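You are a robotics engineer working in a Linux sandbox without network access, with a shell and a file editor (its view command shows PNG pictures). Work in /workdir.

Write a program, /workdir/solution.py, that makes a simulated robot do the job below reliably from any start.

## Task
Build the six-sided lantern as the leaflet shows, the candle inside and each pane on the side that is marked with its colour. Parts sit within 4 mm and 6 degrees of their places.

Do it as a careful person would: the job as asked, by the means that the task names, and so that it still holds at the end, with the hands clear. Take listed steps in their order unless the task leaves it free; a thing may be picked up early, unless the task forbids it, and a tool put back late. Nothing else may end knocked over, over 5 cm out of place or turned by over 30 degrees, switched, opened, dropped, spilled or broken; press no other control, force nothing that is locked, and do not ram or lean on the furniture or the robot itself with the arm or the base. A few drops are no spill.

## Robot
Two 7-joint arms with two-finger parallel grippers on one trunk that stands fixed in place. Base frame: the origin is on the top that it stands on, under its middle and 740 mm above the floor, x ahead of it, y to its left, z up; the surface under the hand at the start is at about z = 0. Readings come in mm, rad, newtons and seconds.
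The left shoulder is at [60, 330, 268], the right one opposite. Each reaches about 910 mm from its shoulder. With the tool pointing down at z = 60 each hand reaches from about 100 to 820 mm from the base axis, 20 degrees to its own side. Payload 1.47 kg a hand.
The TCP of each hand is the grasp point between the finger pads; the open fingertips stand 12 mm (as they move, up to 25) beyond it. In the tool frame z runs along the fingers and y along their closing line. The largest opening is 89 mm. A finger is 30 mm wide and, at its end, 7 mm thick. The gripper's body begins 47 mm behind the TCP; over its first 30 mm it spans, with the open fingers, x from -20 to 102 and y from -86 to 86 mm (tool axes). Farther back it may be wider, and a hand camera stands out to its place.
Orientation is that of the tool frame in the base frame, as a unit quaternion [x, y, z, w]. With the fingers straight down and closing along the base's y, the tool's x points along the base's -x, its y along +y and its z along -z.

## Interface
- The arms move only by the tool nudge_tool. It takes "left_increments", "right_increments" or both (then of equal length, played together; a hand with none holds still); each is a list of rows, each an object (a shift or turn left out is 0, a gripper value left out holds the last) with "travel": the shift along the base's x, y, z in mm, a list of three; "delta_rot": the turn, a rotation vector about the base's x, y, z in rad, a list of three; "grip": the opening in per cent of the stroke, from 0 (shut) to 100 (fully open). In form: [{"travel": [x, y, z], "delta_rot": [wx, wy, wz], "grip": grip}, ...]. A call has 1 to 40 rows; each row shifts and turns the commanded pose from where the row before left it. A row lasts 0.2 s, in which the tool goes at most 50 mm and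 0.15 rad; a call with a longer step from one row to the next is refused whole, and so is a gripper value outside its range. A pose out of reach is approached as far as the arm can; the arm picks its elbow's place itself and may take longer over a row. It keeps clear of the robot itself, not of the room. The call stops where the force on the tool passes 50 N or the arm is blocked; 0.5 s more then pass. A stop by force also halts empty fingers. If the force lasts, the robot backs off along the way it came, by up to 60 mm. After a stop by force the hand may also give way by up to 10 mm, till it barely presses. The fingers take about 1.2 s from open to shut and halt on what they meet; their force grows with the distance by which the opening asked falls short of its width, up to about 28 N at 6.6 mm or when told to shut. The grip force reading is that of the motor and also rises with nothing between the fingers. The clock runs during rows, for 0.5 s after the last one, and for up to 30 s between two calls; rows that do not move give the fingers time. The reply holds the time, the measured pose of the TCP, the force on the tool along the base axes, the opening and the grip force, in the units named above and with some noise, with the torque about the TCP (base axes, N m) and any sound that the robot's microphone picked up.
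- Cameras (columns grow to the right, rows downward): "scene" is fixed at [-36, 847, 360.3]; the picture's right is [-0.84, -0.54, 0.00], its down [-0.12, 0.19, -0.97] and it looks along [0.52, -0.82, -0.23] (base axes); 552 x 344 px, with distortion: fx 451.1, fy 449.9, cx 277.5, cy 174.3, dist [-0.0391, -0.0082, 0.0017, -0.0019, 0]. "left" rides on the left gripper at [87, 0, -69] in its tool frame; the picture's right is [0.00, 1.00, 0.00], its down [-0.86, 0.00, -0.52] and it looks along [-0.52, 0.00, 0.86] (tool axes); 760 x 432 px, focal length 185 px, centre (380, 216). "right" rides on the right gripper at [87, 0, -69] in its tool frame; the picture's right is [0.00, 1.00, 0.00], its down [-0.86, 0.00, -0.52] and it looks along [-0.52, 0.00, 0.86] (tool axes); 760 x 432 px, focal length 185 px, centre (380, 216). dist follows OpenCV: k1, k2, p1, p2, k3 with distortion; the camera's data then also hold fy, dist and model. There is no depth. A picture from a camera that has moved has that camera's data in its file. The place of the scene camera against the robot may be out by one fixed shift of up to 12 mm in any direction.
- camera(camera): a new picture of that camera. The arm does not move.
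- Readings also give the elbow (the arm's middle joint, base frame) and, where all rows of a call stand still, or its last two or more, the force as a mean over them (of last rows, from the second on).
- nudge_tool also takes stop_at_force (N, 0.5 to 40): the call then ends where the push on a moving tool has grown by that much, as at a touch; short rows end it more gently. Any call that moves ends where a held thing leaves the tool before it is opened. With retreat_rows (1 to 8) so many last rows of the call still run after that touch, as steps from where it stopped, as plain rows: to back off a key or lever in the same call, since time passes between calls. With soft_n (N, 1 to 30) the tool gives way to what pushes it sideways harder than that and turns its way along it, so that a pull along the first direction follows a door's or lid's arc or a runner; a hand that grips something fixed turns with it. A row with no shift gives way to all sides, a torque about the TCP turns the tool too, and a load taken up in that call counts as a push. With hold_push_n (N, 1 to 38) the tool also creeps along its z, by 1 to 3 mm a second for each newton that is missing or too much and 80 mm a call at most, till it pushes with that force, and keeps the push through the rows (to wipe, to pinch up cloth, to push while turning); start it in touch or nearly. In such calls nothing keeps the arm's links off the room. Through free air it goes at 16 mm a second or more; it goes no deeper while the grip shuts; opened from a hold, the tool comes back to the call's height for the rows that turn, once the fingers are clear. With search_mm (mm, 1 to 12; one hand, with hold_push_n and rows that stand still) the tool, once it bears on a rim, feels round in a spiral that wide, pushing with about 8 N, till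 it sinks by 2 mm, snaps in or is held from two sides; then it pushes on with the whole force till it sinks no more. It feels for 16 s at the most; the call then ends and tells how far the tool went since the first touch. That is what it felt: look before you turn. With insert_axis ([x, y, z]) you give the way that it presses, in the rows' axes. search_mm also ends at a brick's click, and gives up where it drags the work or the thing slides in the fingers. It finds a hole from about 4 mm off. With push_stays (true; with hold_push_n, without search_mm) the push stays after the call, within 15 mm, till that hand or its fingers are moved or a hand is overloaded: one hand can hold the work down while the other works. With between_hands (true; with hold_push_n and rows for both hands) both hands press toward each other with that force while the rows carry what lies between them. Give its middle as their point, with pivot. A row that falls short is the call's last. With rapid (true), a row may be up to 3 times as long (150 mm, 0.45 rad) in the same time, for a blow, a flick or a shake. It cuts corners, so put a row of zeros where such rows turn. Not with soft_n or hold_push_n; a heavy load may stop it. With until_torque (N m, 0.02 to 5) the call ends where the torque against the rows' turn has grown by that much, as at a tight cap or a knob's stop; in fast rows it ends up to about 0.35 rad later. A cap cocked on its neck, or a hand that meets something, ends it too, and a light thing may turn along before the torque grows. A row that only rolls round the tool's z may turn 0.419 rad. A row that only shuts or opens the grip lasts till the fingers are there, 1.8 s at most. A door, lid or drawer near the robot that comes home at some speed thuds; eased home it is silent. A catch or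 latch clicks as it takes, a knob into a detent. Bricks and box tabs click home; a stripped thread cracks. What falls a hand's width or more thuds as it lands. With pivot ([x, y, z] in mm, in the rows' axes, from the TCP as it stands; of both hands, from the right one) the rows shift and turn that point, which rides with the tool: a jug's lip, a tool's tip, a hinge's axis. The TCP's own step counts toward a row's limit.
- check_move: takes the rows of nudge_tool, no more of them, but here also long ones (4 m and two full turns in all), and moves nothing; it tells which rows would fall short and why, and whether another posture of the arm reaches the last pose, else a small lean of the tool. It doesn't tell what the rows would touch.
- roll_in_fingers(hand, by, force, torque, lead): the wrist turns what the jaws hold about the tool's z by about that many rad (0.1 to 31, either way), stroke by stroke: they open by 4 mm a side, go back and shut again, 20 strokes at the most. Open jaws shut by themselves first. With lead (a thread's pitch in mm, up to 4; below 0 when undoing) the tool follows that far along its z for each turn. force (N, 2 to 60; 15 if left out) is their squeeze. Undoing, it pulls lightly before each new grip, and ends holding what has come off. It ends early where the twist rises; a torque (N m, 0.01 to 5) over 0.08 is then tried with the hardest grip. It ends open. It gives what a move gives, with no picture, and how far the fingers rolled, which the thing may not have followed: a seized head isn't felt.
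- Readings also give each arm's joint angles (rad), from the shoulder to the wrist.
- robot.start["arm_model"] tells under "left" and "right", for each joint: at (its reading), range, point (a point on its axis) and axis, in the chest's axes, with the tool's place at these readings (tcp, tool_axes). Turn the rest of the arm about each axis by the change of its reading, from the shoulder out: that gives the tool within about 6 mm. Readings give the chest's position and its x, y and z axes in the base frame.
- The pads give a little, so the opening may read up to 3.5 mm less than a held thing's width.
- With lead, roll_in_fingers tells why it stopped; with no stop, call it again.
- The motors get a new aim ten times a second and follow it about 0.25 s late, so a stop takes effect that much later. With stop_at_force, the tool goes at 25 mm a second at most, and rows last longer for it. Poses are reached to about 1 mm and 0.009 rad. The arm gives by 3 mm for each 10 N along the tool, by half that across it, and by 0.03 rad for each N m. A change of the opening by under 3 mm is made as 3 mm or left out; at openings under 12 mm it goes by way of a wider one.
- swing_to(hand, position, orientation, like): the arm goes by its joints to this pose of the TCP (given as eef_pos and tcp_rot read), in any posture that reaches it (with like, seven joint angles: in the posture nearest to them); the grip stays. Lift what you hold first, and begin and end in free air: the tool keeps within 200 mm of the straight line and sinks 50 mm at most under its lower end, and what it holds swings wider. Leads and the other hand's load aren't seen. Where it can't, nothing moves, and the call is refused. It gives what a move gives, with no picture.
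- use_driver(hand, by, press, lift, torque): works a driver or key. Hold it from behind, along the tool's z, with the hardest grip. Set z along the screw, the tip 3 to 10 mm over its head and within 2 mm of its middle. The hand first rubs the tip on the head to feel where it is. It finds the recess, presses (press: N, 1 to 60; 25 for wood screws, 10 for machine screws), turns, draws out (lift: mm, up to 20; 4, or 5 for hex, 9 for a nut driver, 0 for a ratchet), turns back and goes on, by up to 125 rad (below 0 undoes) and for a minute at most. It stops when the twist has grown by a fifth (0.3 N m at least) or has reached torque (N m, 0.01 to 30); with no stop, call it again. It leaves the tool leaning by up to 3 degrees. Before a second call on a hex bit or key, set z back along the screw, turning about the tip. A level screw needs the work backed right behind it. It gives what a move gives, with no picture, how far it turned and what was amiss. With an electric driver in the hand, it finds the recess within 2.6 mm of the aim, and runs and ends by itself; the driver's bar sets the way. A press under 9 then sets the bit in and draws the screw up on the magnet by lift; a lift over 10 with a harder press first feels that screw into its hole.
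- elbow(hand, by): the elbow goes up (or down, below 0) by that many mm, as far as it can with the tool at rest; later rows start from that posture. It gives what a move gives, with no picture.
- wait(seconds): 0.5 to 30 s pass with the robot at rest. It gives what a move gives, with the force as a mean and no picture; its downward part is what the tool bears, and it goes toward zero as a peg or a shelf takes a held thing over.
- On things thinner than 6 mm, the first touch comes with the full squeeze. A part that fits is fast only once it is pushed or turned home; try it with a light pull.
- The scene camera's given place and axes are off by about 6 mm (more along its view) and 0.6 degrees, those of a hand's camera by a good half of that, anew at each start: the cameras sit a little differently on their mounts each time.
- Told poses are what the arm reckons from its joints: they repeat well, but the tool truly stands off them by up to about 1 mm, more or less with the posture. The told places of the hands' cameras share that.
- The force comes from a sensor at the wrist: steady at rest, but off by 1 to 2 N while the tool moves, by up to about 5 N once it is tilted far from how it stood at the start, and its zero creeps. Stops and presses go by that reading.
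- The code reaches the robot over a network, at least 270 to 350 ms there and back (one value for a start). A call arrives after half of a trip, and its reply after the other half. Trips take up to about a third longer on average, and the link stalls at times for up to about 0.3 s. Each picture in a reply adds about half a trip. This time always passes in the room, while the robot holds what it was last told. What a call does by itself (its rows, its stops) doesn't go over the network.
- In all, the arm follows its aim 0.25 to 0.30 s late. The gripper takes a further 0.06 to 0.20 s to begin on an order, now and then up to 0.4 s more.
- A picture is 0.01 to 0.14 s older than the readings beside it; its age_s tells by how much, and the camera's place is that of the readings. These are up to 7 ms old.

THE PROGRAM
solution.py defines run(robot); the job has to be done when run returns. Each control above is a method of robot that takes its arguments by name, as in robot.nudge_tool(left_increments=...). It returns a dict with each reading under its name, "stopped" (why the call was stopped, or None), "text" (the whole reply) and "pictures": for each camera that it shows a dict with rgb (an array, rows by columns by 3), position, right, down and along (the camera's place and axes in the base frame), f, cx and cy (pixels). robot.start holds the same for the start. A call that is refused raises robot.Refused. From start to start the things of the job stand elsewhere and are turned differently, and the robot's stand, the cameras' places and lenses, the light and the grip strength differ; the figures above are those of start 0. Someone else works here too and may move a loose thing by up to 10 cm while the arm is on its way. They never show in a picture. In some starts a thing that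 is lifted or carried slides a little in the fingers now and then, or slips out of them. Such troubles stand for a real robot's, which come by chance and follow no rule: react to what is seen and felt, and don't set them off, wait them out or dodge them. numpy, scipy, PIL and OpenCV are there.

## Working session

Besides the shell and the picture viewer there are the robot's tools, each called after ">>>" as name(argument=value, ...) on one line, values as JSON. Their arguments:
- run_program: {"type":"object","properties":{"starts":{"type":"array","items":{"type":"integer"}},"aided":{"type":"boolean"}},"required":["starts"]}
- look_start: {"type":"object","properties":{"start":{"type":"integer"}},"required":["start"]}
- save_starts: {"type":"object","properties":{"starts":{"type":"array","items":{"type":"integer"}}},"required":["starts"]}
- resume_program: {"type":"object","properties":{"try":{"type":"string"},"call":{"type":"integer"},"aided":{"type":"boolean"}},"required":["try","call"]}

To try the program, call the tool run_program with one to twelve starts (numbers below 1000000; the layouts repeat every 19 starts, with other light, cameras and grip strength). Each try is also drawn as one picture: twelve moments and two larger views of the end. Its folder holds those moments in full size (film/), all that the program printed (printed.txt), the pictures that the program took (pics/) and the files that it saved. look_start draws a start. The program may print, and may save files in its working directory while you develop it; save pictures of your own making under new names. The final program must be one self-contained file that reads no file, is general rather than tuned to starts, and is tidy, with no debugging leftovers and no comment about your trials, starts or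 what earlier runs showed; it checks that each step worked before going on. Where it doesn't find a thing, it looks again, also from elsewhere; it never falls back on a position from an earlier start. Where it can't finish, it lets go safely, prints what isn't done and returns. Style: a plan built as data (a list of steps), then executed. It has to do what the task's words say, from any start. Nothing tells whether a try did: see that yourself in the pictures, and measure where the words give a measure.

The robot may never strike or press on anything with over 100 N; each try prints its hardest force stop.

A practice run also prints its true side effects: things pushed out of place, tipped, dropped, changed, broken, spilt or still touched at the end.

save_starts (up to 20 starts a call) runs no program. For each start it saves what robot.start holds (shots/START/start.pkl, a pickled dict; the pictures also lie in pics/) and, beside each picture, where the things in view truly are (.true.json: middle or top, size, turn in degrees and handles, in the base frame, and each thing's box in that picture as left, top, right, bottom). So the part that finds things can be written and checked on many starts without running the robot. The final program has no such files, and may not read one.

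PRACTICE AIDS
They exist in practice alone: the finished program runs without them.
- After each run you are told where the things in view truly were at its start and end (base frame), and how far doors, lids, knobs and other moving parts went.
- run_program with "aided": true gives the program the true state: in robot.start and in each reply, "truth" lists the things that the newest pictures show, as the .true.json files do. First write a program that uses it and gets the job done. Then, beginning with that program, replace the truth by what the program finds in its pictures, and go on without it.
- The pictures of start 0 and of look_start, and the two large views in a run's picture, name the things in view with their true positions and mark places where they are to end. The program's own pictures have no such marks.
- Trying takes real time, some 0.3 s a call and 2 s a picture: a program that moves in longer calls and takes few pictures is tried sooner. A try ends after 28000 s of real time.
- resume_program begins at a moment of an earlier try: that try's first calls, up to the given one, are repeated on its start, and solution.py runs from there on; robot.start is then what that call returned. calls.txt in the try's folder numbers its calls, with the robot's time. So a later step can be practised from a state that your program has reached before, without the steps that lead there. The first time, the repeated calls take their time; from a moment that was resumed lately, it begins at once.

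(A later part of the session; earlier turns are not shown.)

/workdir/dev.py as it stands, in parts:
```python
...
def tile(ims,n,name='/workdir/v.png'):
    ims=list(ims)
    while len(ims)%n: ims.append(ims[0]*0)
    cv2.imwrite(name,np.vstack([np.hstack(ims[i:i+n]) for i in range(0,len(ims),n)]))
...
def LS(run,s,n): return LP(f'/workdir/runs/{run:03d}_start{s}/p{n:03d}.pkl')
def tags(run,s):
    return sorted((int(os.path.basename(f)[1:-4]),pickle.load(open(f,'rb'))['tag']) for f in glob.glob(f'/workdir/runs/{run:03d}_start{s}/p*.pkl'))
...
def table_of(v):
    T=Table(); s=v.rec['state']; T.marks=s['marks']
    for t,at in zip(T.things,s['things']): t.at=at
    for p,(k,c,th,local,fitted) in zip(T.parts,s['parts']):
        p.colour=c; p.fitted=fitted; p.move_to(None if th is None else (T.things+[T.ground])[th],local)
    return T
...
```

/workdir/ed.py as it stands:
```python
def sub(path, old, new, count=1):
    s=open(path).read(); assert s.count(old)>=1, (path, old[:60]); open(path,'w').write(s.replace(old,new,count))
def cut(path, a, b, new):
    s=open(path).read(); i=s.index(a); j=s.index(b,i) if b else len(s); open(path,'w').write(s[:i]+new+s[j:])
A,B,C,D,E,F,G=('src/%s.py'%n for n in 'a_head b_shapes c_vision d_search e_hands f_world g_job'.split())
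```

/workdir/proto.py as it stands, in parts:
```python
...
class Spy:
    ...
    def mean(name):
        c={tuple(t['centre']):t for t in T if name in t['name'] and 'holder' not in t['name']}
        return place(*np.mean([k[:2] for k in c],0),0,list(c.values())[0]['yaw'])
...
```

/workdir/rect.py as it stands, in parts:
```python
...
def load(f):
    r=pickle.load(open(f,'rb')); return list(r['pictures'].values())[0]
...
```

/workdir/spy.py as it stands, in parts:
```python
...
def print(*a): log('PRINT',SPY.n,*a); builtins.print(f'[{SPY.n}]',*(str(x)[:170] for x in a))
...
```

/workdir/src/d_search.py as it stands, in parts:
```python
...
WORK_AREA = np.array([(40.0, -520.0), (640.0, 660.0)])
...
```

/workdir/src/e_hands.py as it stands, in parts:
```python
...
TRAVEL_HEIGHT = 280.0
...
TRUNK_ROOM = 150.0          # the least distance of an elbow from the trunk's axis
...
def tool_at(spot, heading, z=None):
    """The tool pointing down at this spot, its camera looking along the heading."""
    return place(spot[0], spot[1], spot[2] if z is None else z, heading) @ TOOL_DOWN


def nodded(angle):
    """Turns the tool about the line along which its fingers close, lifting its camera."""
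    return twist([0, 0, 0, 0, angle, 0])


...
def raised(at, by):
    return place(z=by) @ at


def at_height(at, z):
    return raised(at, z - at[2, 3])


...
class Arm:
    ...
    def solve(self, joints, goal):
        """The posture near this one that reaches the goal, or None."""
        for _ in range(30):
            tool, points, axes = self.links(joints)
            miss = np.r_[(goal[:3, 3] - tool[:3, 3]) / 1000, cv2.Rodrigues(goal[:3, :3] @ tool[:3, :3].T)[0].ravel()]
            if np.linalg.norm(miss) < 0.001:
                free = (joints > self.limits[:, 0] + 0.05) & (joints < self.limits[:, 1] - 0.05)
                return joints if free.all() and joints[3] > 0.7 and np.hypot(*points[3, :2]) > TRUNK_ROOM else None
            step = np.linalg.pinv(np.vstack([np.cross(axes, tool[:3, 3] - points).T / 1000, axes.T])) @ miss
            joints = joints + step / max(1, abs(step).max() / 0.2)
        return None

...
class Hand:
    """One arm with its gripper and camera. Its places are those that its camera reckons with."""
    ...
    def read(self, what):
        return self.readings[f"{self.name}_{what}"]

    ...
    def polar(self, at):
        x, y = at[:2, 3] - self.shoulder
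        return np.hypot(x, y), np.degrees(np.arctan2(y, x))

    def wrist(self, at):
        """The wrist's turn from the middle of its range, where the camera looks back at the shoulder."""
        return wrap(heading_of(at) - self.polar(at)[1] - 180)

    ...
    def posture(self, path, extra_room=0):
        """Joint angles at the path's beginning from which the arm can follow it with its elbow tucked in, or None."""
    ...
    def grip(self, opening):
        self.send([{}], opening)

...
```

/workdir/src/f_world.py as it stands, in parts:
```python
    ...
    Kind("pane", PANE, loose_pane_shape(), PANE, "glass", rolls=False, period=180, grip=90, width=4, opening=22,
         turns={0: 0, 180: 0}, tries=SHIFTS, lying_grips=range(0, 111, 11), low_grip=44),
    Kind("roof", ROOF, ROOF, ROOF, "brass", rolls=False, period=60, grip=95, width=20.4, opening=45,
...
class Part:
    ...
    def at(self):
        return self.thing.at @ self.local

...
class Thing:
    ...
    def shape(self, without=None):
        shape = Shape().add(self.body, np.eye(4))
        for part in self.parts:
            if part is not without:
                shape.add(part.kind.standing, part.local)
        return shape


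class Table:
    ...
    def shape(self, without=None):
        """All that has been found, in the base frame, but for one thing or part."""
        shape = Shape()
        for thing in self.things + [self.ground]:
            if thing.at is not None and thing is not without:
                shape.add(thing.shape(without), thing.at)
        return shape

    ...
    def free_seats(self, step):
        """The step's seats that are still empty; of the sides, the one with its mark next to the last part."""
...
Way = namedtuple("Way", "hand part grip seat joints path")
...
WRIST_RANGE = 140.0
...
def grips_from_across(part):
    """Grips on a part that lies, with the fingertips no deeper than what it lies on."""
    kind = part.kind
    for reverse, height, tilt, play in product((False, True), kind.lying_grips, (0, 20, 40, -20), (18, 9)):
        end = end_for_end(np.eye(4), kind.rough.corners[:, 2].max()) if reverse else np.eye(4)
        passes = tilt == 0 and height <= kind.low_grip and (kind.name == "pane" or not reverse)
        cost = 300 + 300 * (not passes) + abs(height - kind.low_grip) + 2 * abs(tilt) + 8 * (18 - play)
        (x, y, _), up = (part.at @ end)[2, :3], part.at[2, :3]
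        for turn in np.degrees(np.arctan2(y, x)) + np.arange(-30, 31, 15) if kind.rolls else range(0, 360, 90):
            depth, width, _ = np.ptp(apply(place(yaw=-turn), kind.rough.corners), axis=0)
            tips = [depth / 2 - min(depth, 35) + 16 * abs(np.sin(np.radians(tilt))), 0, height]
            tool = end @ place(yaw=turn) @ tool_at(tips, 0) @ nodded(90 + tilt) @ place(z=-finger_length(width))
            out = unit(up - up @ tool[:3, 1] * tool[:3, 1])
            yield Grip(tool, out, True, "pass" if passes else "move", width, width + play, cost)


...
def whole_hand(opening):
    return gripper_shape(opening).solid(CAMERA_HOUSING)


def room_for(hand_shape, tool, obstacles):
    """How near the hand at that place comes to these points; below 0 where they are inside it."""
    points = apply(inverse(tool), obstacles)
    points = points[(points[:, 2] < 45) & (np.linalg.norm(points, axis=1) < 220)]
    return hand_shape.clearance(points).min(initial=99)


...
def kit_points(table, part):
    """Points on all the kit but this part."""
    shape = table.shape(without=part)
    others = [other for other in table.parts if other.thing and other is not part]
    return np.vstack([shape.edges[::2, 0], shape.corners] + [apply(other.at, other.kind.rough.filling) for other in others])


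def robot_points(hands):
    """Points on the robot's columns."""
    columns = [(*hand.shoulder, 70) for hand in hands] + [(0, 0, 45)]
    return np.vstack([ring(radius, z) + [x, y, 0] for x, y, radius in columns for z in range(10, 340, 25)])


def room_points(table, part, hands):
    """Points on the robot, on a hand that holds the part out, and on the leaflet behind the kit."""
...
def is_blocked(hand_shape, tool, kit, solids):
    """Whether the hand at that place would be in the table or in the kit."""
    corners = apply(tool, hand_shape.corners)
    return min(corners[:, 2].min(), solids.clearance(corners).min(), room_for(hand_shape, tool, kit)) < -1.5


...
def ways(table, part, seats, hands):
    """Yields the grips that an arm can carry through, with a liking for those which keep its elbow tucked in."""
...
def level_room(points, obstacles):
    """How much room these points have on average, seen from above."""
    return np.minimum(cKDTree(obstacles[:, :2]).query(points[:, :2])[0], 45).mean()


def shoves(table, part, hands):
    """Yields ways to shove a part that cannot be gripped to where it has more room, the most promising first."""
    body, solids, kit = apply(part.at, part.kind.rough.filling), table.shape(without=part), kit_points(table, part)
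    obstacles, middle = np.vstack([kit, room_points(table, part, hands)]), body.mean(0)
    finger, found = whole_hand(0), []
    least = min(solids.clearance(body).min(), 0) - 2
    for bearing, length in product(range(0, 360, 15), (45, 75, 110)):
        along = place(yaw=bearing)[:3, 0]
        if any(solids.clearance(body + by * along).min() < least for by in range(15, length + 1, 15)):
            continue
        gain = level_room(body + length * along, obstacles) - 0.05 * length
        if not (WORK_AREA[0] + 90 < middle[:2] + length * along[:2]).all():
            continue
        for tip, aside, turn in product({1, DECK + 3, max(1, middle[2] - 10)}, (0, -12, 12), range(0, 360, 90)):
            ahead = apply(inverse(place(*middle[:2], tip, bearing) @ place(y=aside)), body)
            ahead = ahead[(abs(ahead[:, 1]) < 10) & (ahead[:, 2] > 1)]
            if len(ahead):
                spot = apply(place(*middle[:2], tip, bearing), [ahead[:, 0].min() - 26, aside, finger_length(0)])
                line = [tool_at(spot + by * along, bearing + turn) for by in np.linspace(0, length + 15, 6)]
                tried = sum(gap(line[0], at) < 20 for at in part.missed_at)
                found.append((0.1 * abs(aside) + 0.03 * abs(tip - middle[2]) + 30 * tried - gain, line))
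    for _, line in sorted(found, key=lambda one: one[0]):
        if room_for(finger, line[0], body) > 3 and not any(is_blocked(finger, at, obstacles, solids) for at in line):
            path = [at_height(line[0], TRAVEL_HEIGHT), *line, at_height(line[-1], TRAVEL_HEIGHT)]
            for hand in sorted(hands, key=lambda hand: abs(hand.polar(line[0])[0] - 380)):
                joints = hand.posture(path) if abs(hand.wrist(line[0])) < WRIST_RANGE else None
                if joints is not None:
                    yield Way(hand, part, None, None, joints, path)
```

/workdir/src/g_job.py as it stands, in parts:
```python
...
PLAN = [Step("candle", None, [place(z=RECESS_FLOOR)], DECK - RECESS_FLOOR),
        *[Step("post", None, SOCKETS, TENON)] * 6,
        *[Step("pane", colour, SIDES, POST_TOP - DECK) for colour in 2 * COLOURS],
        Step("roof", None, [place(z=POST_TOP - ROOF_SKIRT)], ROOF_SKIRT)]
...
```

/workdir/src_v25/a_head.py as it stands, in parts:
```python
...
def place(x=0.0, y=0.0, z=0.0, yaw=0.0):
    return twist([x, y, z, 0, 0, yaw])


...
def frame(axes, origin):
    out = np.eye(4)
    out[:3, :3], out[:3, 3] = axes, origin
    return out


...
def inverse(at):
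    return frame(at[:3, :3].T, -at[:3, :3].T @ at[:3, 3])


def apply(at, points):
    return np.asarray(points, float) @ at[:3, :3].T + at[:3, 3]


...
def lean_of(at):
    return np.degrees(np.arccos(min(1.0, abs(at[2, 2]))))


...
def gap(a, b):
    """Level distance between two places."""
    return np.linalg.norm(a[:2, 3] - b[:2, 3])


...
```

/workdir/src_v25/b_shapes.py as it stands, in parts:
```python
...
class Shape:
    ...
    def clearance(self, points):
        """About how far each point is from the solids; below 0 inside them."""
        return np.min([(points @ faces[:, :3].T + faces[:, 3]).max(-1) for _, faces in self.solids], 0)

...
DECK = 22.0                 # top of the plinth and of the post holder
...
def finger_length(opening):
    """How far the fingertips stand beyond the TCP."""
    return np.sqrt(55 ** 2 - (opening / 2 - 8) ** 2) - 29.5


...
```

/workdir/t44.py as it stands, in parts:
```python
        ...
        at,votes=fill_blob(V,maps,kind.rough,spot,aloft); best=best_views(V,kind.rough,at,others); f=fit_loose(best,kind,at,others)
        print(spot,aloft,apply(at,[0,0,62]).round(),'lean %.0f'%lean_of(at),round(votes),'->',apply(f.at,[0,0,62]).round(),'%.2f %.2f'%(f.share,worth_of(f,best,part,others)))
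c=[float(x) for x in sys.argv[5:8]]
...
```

```bash
cd /workdir && python3 - <<'E'
exec(open('ed.py').read())
sub(E,"return joints if free.all() and joints[3] > 0.7 and np.hypot(*points[3, :2]) > TRUNK_ROOM else None",
"""easy = abs(joints[1]) < 1.2 and joints[3] > 0.7 and joints[5] > 0.4     # elbow up, elbow and wrist bent
                return joints if free.all() and easy and np.hypot(*points[3, :2]) > TRUNK_ROOM else None""")
sub(F,"lying_grips=range(0, 111, 11), low_grip=44","lying_grips=range(11, 100, 11), low_grip=44")
sub(F,"abs(np.sin(np.radians(tilt))), 0, height]","abs(np.sin(np.radians(tilt))), 0, height + 12 * np.sign(tilt)]")
cut(F,"def shoves(table, part, hands):",None,'''def shoves(table, part, hands):
    """Yields ways to shove a part that cannot be gripped to where it has more room, the most promising first."""
    body, solids, kit = apply(part.at, part.kind.rough.filling), table.shape(without=part), kit_points(table, part)
    obstacles, middle = np.vstack([kit, room_points(table, part, hands)]), body.mean(0)
    finger, found = whole_hand(0), []
    least = min(solids.clearance(body).min(), 0) - 2
    stances = [raised(tool_at([0, 0, 0], turn) @ nodded(tilt) @ place(z=-finger_length(0)), 16 * abs(np.sin(np.radians(tilt))))
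               for turn, tilt in product(range(0, 360, 90), (0, -25, 25, 45))]
    for bearing, length in product(range(0, 360, 15), (45, 75, 110)):
        along = place(yaw=bearing)[:3, 0]
        if any(solids.clearance(body + by * along).min() < least for by in range(15, length + 1, 15)):
            continue
        gain = level_room(body + length * along, obstacles) - 0.05 * length
        if not (WORK_AREA[0] + 90 < middle[:2] + length * along[:2]).all():
            continue
        for tip, aside in product({1, DECK + 3, max(1, middle[2] - 10)}, (0, -12, 12)):
            track = place(*middle[:2], tip, bearing) @ place(y=aside)
            ahead = apply(inverse(track), body)
            ahead = ahead[(abs(ahead[:, 1]) < 10) & (ahead[:, 2] > 1)]
            for stance in stances if len(ahead) else ():
                start = track @ place(ahead[:, 0].min() - 26) @ stance
                tried = sum(gap(start, at) < 20 for at in part.missed_at)
                cost = 0.1 * abs(aside) + 0.03 * abs(tip - middle[2]) + 0.15 * lean_of(start) + 30 * tried
                found.append((cost - gain, start, along, length))
    for _, start, along, length in sorted(found, key=lambda one: one[0]):
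        line = [frame(start[:3, :3], start[:3, 3] + by * along) for by in np.linspace(0, length + 15, 6)]
        meets = min(room_for(finger, at, body) for at in line[1:4]) < -0.5 < room_for(finger, start, body) - 3
        if meets and not any(is_blocked(finger, at, obstacles, solids) for at in line + [raised(start, 40)]):
            path = [at_height(line[0], TRAVEL_HEIGHT), *line, at_height(line[-1], TRAVEL_HEIGHT)]
            for hand in sorted(hands, key=lambda hand: abs(hand.polar(start)[0] - 380)):
                joints = hand.posture(path) if abs(hand.wrist(start)) < WRIST_RANGE else None
                if joints is not None:
                    yield Way(hand, part, None, None, joints, path)
''')
E
cat > t45.py <<'E'
# plans for the stray in the state saved with a picture:  RUN:START:N ...
exec(open('dev.py').read())
import time
ims=[]
for a in sys.argv[1:]:
    run,s,n=map(int,a.split(':'))
    class R: start=pickle.load(open(f'shots/{s%19}/start.pkl','rb'))
    rd=dict(R.start); H=Hand(R,'left',rd),Hand(R,'right',rd)
    for m,t in tags(run,s):
        if m>=n:
            v=LS(run,s,m); T=table_of(v)
            if T.ground.parts: break
    part=T.ground.parts[0]
    seats=T.free_seats([x for x in PLAN if x.kind==part.kind.name and x.colour==part.colour][0])
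    for name,gen in (('way',ways(T,part,seats,H)),('shove',shoves(T,part,H))):
        t0=time.time(); w=next(gen,None)
        print(a,m,part.kind.name,part.middle[:3,3].round(),'lean %.0f'%lean_of(part.at),name,w and (w.hand.name,w.joints,w.grip and (w.grip.purpose,w.grip.cost),'lean %.0f'%lean_of(w.path[0])),'%.1fs'%(time.time()-t0))
        m_=np.full((300,300,3),255,np.uint8); c=part.middle[:3,3]
        P=lambda p:np.int32(np.c_[150-(p[:,1]-c[1])*0.8,150-(p[:,0]-c[0])*0.8])
        for q in P(np.vstack([kit_points(T,part),robot_points(H)])): cv2.circle(m_,tuple(q.tolist()),1,(90,90,90))
        for q in P(apply(part.at,part.kind.rough.filling)): cv2.circle(m_,tuple(q.tolist()),1,(0,160,0))
        if w:
            for tool,op,col in ([(part.at@w.grip.tool,w.grip.opening,(255,0,255))] if w.grip else [(w.path[1],0,(0,0,255)),(w.path[-2],0,(255,0,0))]):
                for c0,_ in whole_hand(round(op)).solids: cv2.polylines(m_,[cv2.convexHull(P(apply(tool,c0)))],True,col)
        cv2.putText(m_,a+' '+name,(2,14),0,0.45,(0,0,255),1); ims.append(m_)
tile(ims,4)
E
python3 t45.py 28:3:420 28:8:396 28:8:731 28:12:980 28:9:700 28:9:433
```

```text
28:3:420 423 post [361. -45.   9.] lean 90 way None 1.3s
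28:3:420 423 post [361. -45.   9.] lean 90 shove ('left', array([ 0.58, -0.35,  0.51,  2.25, -0.29,  1.22, -1.45]), None, 'lean 25') 2.2s
28:8:396 398 pane [310.  36.   2.] lean 90 way None 0.3s
28:8:396 398 pane [310.  36.   2.] lean 90 shove None 1.0s
28:8:731 733 pane [303.  39.   2.] lean 90 way None 0.3s
28:8:731 733 pane [303.  39.   2.] lean 90 shove ('left', array([ 0.8 , -0.09, -0.  ,  1.99, -0.  ,  1.24, -1.04]), None, 'lean 0') 0.4s
28:12:980 983 pane [349.  35.  67.] lean 45 way None 0.3s
28:12:980 983 pane [349.  35.  67.] lean 45 shove None 0.3s
28:9:700 702 post [407. 361.   9.] lean 90 way ('left', array([-0.03, -0.36, -0.08,  2.23,  0.16,  1.57, -2.58]), ('move', 706), 'lean 20') 1.0s
28:9:700 702 post [407. 361.   9.] lean 90 shove ('left', array([-0.34, -0.19, -0.26,  2.23,  0.78,  1.27, -1.96]), None, 'lean 45') 2.9s
28:9:433 435 post [335. 458.   9.] lean 90 way ('left', array([-1.37, -0.8 ,  0.68,  2.39,  0.47,  1.44, -0.48]), ('move', 611), 'lean 0') 1.7s
28:9:433 435 post [335. 458.   9.] lean 90 shove ('left', array([ 0.23, -1.04, -0.39,  2.59, -0.34,  1.56, -1.02]), None, 'lean 0') 0.4s
```

View /workdir/v.png

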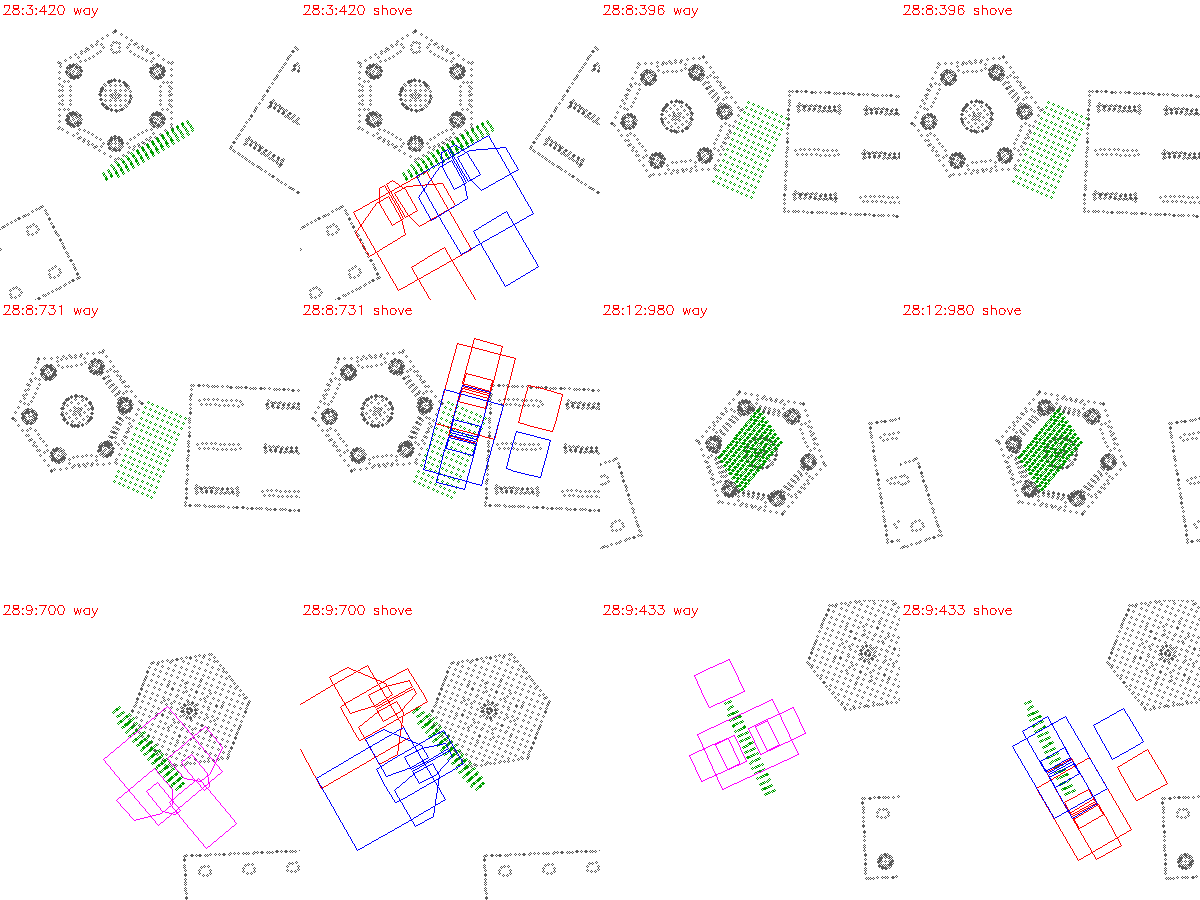

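```bash
cd /workdir && wc -l src/*.py && cat src/a_head.py src/b_shapes.py
```

```text
   80 src/a_head.py
  203 src/b_shapes.py
  145 src/c_vision.py
  280 src/d_search.py
  334 src/e_hands.py
  440 src/f_world.py
  406 src/g_job.py
 1888 total
"""Builds the six-sided lantern: candle, six posts, six panes, roof.

Every part is found with the hand cameras by fitting its known shape to the pictures. Lengths are in mm, angles
in degrees, and a place is a 4 x 4 matrix in the base frame.
"""
from collections import namedtuple
from contextlib import suppress
from dataclasses import dataclass
from functools import cache, cached_property, partial
from itertools import islice, permutations, product

import cv2
import numpy as np
from scipy.ndimage import gaussian_filter, gaussian_filter1d
from scipy.spatial import ConvexHull, cKDTree
from scipy.spatial.transform import Rotation


# ---------------------------------------------------------------- places

def place(x=0.0, y=0.0, z=0.0, yaw=0.0):
    return twist([x, y, z, 0, 0, yaw])


def twist(step):
    """The place given by a shift and a rotation vector."""
    return frame(Rotation.from_rotvec(np.array(step[3:], float), degrees=True).as_matrix(), step[:3])


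def frame(axes, origin):
    out = np.eye(4)
    out[:3, :3], out[:3, 3] = axes, origin
    return out


def untwist(at):
    return np.r_[at[:3, 3], Rotation.from_matrix(at[:3, :3]).as_rotvec(degrees=True)]


def inverse(at):
    return frame(at[:3, :3].T, -at[:3, :3].T @ at[:3, 3])


def apply(at, points):
    return np.asarray(points, float) @ at[:3, :3].T + at[:3, 3]


def yaw_of(at):
    return np.degrees(np.arctan2(at[1, 0], at[0, 0]))


def lean_of(at):
    return np.degrees(np.arccos(min(1.0, abs(at[2, 2]))))


def wrap(angle, period=360):
    return (angle + period / 2) % period - period / 2


def gap(a, b):
    """Level distance between two places."""
    return np.linalg.norm(a[:2, 3] - b[:2, 3])


def unit(vector):
    return vector / (np.linalg.norm(vector) + 1e-9)


def ring(radius, z, corners=24):
    turn = np.arange(corners) * 2 * np.pi / corners
    return np.column_stack([radius * np.cos(turn), radius * np.sin(turn), np.full(corners, float(z))])


def oblong(x0, x1, half_y, z):
    return np.array([[x0, -half_y, z], [x1, -half_y, z], [x1, half_y, z], [x0, half_y, z]], float)


def block(x, y, z):
    return np.array([[a, b, c] for a in x for b in y for c in z], float)


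# ---------------------------------------------------------------- the kit

class Shape:
    """A rigid thing in its own frame: sharp edges, round rods, clear slabs, convex solids and patches of colour."""

    def __init__(self):
        self.edges = np.zeros((0, 2, 3))
        self.rods, self.slabs, self.solids, self.patches = [], [], [], []

    def line(self, a, b, spacing=4.0):
        a, b = np.array(a, float), np.array(b, float)
        length = np.linalg.norm(b - a)
        count = max(1, round(length / spacing))
        points = a + (b - a) * ((np.arange(count) + 1) / (count + 1))[:, None]
        self.edges = np.vstack([self.edges, np.stack([points, np.tile((b - a) / length, (count, 1))], 1)])
        return self

    def loop(self, corners, spacing=4.0):
        for a, b in zip(corners, np.roll(corners, -1, 0)):
            self.line(a, b, spacing)
        return self

    def rod(self, radius, low, high):
        self.rods.append((np.eye(4), radius, low, high))
        return self

    def slab(self, middle, half):
        self.slabs.append((middle, np.array(half)))
        return self.solid(apply(middle, block(*[(-h, h) for h in half])))

    def solid(self, *corners):
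        corners = np.vstack(corners)
        self.solids.append((corners, np.unique(ConvexHull(corners).equations.round(5), axis=0)))
        return self

    def patch(self, colour, points, weight=1.0):
        self.patches.append((colour, np.array(points, float), weight))
        return self

    def add(self, other, at):
        moved = np.stack([apply(at, other.edges[:, 0]), other.edges[:, 1] @ at[:3, :3].T], 1)
        self.edges = np.vstack([self.edges, moved])
        self.rods += [(at @ rod[0], *rod[1:]) for rod in other.rods]
        self.slabs += [(at @ middle, half) for middle, half in other.slabs]
        self.solids += [(apply(at, corners), faces @ inverse(at)) for corners, faces in other.solids]
        self.patches += [(colour, apply(at, points), weight) for colour, points, weight in other.patches]
        return self

    @property
    def corners(self):
        return np.vstack([np.zeros((0, 3))] + [corners for corners, _ in self.solids])

    def clearance(self, points):
        """About how far each point is from the solids; below 0 inside them."""
        return np.min([(points @ faces[:, :3].T + faces[:, 3]).max(-1) for _, faces in self.solids], 0)

    @cached_property
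    def filling(self):
        """Points all through the solids."""
        low, high = self.corners.min(0), self.corners.max(0)
        points = block(*(np.linspace(a, b, 3 + int((b - a) / 8)) for a, b in zip(low, high)))
        return points[self.clearance(points) < 0.5]

    def outline(self, eye):
        """Points and directions of all the edges, with the outlines of rods and slabs as seen from the eye."""
        found = [self.edges]
        for at, radius, low, high in self.rods:
            x, y, _ = apply(inverse(at), eye)
            if np.hypot(x, y) > 1.5 * radius:
                for side in (-1, 1):
                    turn = np.arctan2(y, x) + side * np.arccos(radius / np.hypot(x, y))
                    spot = radius * np.cos(turn), radius * np.sin(turn)
                    found.append(Shape().line(*apply(at, [(*spot, low), (*spot, high)])).edges)
        for at, half in self.slabs:
            for corner, axis in product(block(*[(-h, h) for h in half]), range(3)):
                facing = np.delete(np.sign(corner) * apply(inverse(at), eye) > half, axis)
                if corner[axis] < 0 and facing.sum() == 1:
                    found.append(Shape().line(*apply(at, [corner, corner + 2 * half * np.eye(3)[axis]])).edges)
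        found = np.vstack(found)
        return found[:, 0], found[:, 1]


DECK = 22.0                 # top of the plinth and of the post holder
POST_CIRCLE = 60.2
POST_LENGTH, TENON = 124.0, 14.0
PANE_WIDTH, PANE_HEIGHT = 51.0, 108.0
SLOT_FLOOR = 8.0            # where posts and panes stand in their holders
CANDLE_HEIGHT, RECESS_FLOOR = 48.5, 8.0
ROOF_SKIRT = 10.0
POST_TOP = DECK + POST_LENGTH - TENON

MARK = block([61.8], [-12, -4, 4, 12], [DECK])
PANE_FACE = block([-18, -6, 6, 18], [0], [55, 70, 85, 100])
POST_MIDDLE = ring(1.5, POST_LENGTH, 9)
NOTCHES = [apply(place(yaw=yaw), block([5, 5.8, 6.5], [-1, 0, 1], [POST_LENGTH])) for yaw in (120, -120, 60, -60)]
SOCKETS = [place(yaw=60 * k) @ place(POST_CIRCLE, 0, DECK - TENON) for k in range(6)]
SIDES = [place(yaw=60 * k + 30) @ place(POST_CIRCLE * np.cos(np.pi / 6), 0, DECK, 90) for k in range(6)]
POST_SLOTS = [place(x, y, SLOT_FLOOR) for y in (30, -30) for x in (55, 0, -55)]
PANE_SLOTS = [place(x, y, SLOT_FLOOR) for x in (-42, 42) for y in (-55, 0, 55)]


def plinth_shape():
    shape = Shape().loop(ring(80.35, DECK, 6)).loop(ring(19.75, DECK, 36))
    shape.solid(ring(80.35, DECK, 6), ring(82, 0, 6))
    for k in range(6):
        corner, side = place(yaw=60 * k), place(yaw=60 * k + 30)
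        shape.loop(apply(corner, oblong(53.4, 67.0, 5.3, DECK)), 3)
        shape.loop(apply(side, oblong(56.7, 66.85, 17.15, DECK)), 3)
        shape.patch("mark", apply(side, MARK))
        shape.patch("warm", apply(corner, [(30, 0, DECK), (45, 0, DECK), (40, 23, DECK), (72, 0, DECK)]))
        shape.patch("table", apply(side, block([82], [-30, -10, 10, 30], [0])))
    return shape


def plain_post_shape():
    shape = Shape().rod(8.9, TENON, POST_LENGTH - 2)
    shape.solid(ring(9, TENON, 12), ring(9, POST_LENGTH - 2, 12), ring(7, POST_LENGTH, 12))
    return shape.patch("brass", block([0], [0], [45, 70, 95, 120]), 0.5)


def standing_post_shape():
    return plain_post_shape().loop(ring(9, POST_LENGTH - 1.8))


def round_post_shape():
    """A post of which it is not known how it is turned about its axis."""
    shape = plain_post_shape().rod(4.5, 0, TENON).solid(ring(4.5, 0, 12), ring(4.5, TENON, 12))
    return shape.loop(ring(4.5, 0, 12)).loop(ring(8.9, TENON, 16)).loop(ring(9, POST_LENGTH - 1.8, 16))


def post_shape():
    """A post from close by, with its tenon and its two grooves."""
    shape = plain_post_shape().loop(oblong(-5.3, 5.3, 4.0, 0), 1.5).solid(block([-5.3, 5.3], [-4, 4], [0, TENON]))
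    for radius, z in ((8.9, TENON), (9, POST_LENGTH - 2), (7, POST_LENGTH)):
        rim = ring(radius, z)
        for k in sorted(set(range(24)) - {7, 8, 15, 16}):
            shape.line(rim[k], rim[(k + 1) % 24])
    for groove in (place(yaw=120), place(yaw=-120)):
        shape.line(*apply(groove, block([4.15], [-2.25, 2.25], [POST_LENGTH])), 1.5)
        for y in (-2.25, 2.25):
            shape.line(*apply(groove, block([8.7], [y], [TENON, POST_LENGTH - 2])))
            shape.line(*apply(groove, block([4.15, 6.6], [y], [POST_LENGTH])), 1.2)
    return shape


def loose_pane_shape():
    """A pane with play in its slot: it hides what is behind it, but its edges tell nothing."""
    half = PANE_WIDTH / 2
    shape = Shape().solid(block([-half, half], [-2, 2], [0, 16]), block([-half, half], [-5, 5], [PANE_HEIGHT]))
    return shape.patch("glass", block([-18, 18], [0], [55, 95]))


def holder_shape(half_x, half_y, top, slots, slot_x, slot_y):
    shape = Shape().loop(oblong(-half_x, half_x, half_y, top), 3).loop(oblong(-half_x, half_x, half_y, 0), 5)
    for slot in slots:
        shape.loop(apply(slot, oblong(-slot_x, slot_x, slot_y, top - SLOT_FLOOR)), 3)
    shape.solid(block([-half_x, half_x], [-half_y, half_y], [0, top]))
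    for colour, grow, z in (("wood", -7, top), ("table", 9, 0)):
        rim = Shape().loop(oblong(-half_x - grow, half_x + grow, half_y + grow, z), 20)
        shape.patch(colour, rim.edges[:, 0])
    return shape


def candle_shape():
    shape = Shape().rod(19, 2, CANDLE_HEIGHT).loop(ring(19, CANDLE_HEIGHT, 36)).loop(ring(18.7, 0.5, 36))
    shape.solid(ring(18.7, 0), ring(19, CANDLE_HEIGHT)).solid(ring(4, CANDLE_HEIGHT, 6), ring(4, 68, 6))
    return shape.patch("cream", ring(13, CANDLE_HEIGHT, 12)).patch("table", ring(30, CANDLE_HEIGHT, 12))


def roof_shape():
    shape = Shape().loop(ring(76, 14, 6), 3).rod(8, 70, 88)
    shape.solid(ring(76, 0, 6), ring(76, 14, 6), ring(42, 32, 6))
    shape.solid(ring(34, 32, 12), ring(34, 45, 12), ring(24, 60, 12), ring(8, 68, 12))
    shape.solid(ring(8, 68, 12), ring(10, 92, 12), ring(3, 102, 12))
    for k in range(6):
        shape.patch("brass", apply(place(yaw=60 * k), [(66, 0, 18), (50, 29, 18), (45, 0, 30), (15, 0, 64)]))
        shape.patch("table", apply(place(yaw=60 * k + 30), block([76], [-28, 0, 28], [0])))
    return shape


POST, CANDLE, ROOF = post_shape(), candle_shape(), roof_shape()
PANE = Shape().slab(place(z=PANE_HEIGHT / 2), [PANE_WIDTH / 2, 2, PANE_HEIGHT / 2])
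POST_HOLDER = holder_shape(80, 50, DECK, POST_SLOTS, 6.8, 5.3)
PANE_HOLDER = holder_shape(80, 75, 24, PANE_SLOTS, 27, 3.2)


def finger_length(opening):
    """How far the fingertips stand beyond the TCP."""
    return np.sqrt(55 ** 2 - (opening / 2 - 8) ** 2) - 29.5


def gripper_shape(opening):
    """The hand in its tool frame."""
    shape = Shape().solid(block([-38, 38], [-52, 52], [-150, -47]))
    inner, tip = opening / 2 + 1.5, finger_length(opening)
    for side in (-1, 1):
        shape.solid(block([-16, 16], [side * inner, side * (inner + 8)], [tip]),
                    block([-17, 17], [side * inner, side * (inner + 17)], [tip - 42]))
        shape.solid(block([-18, 18], [side * (inner + 3), side * (inner + 20)], [tip - 40]),
                    block([-18, 18], [side * 10, side * (inner / 2 + 62)], [-60]))
    return shape
```

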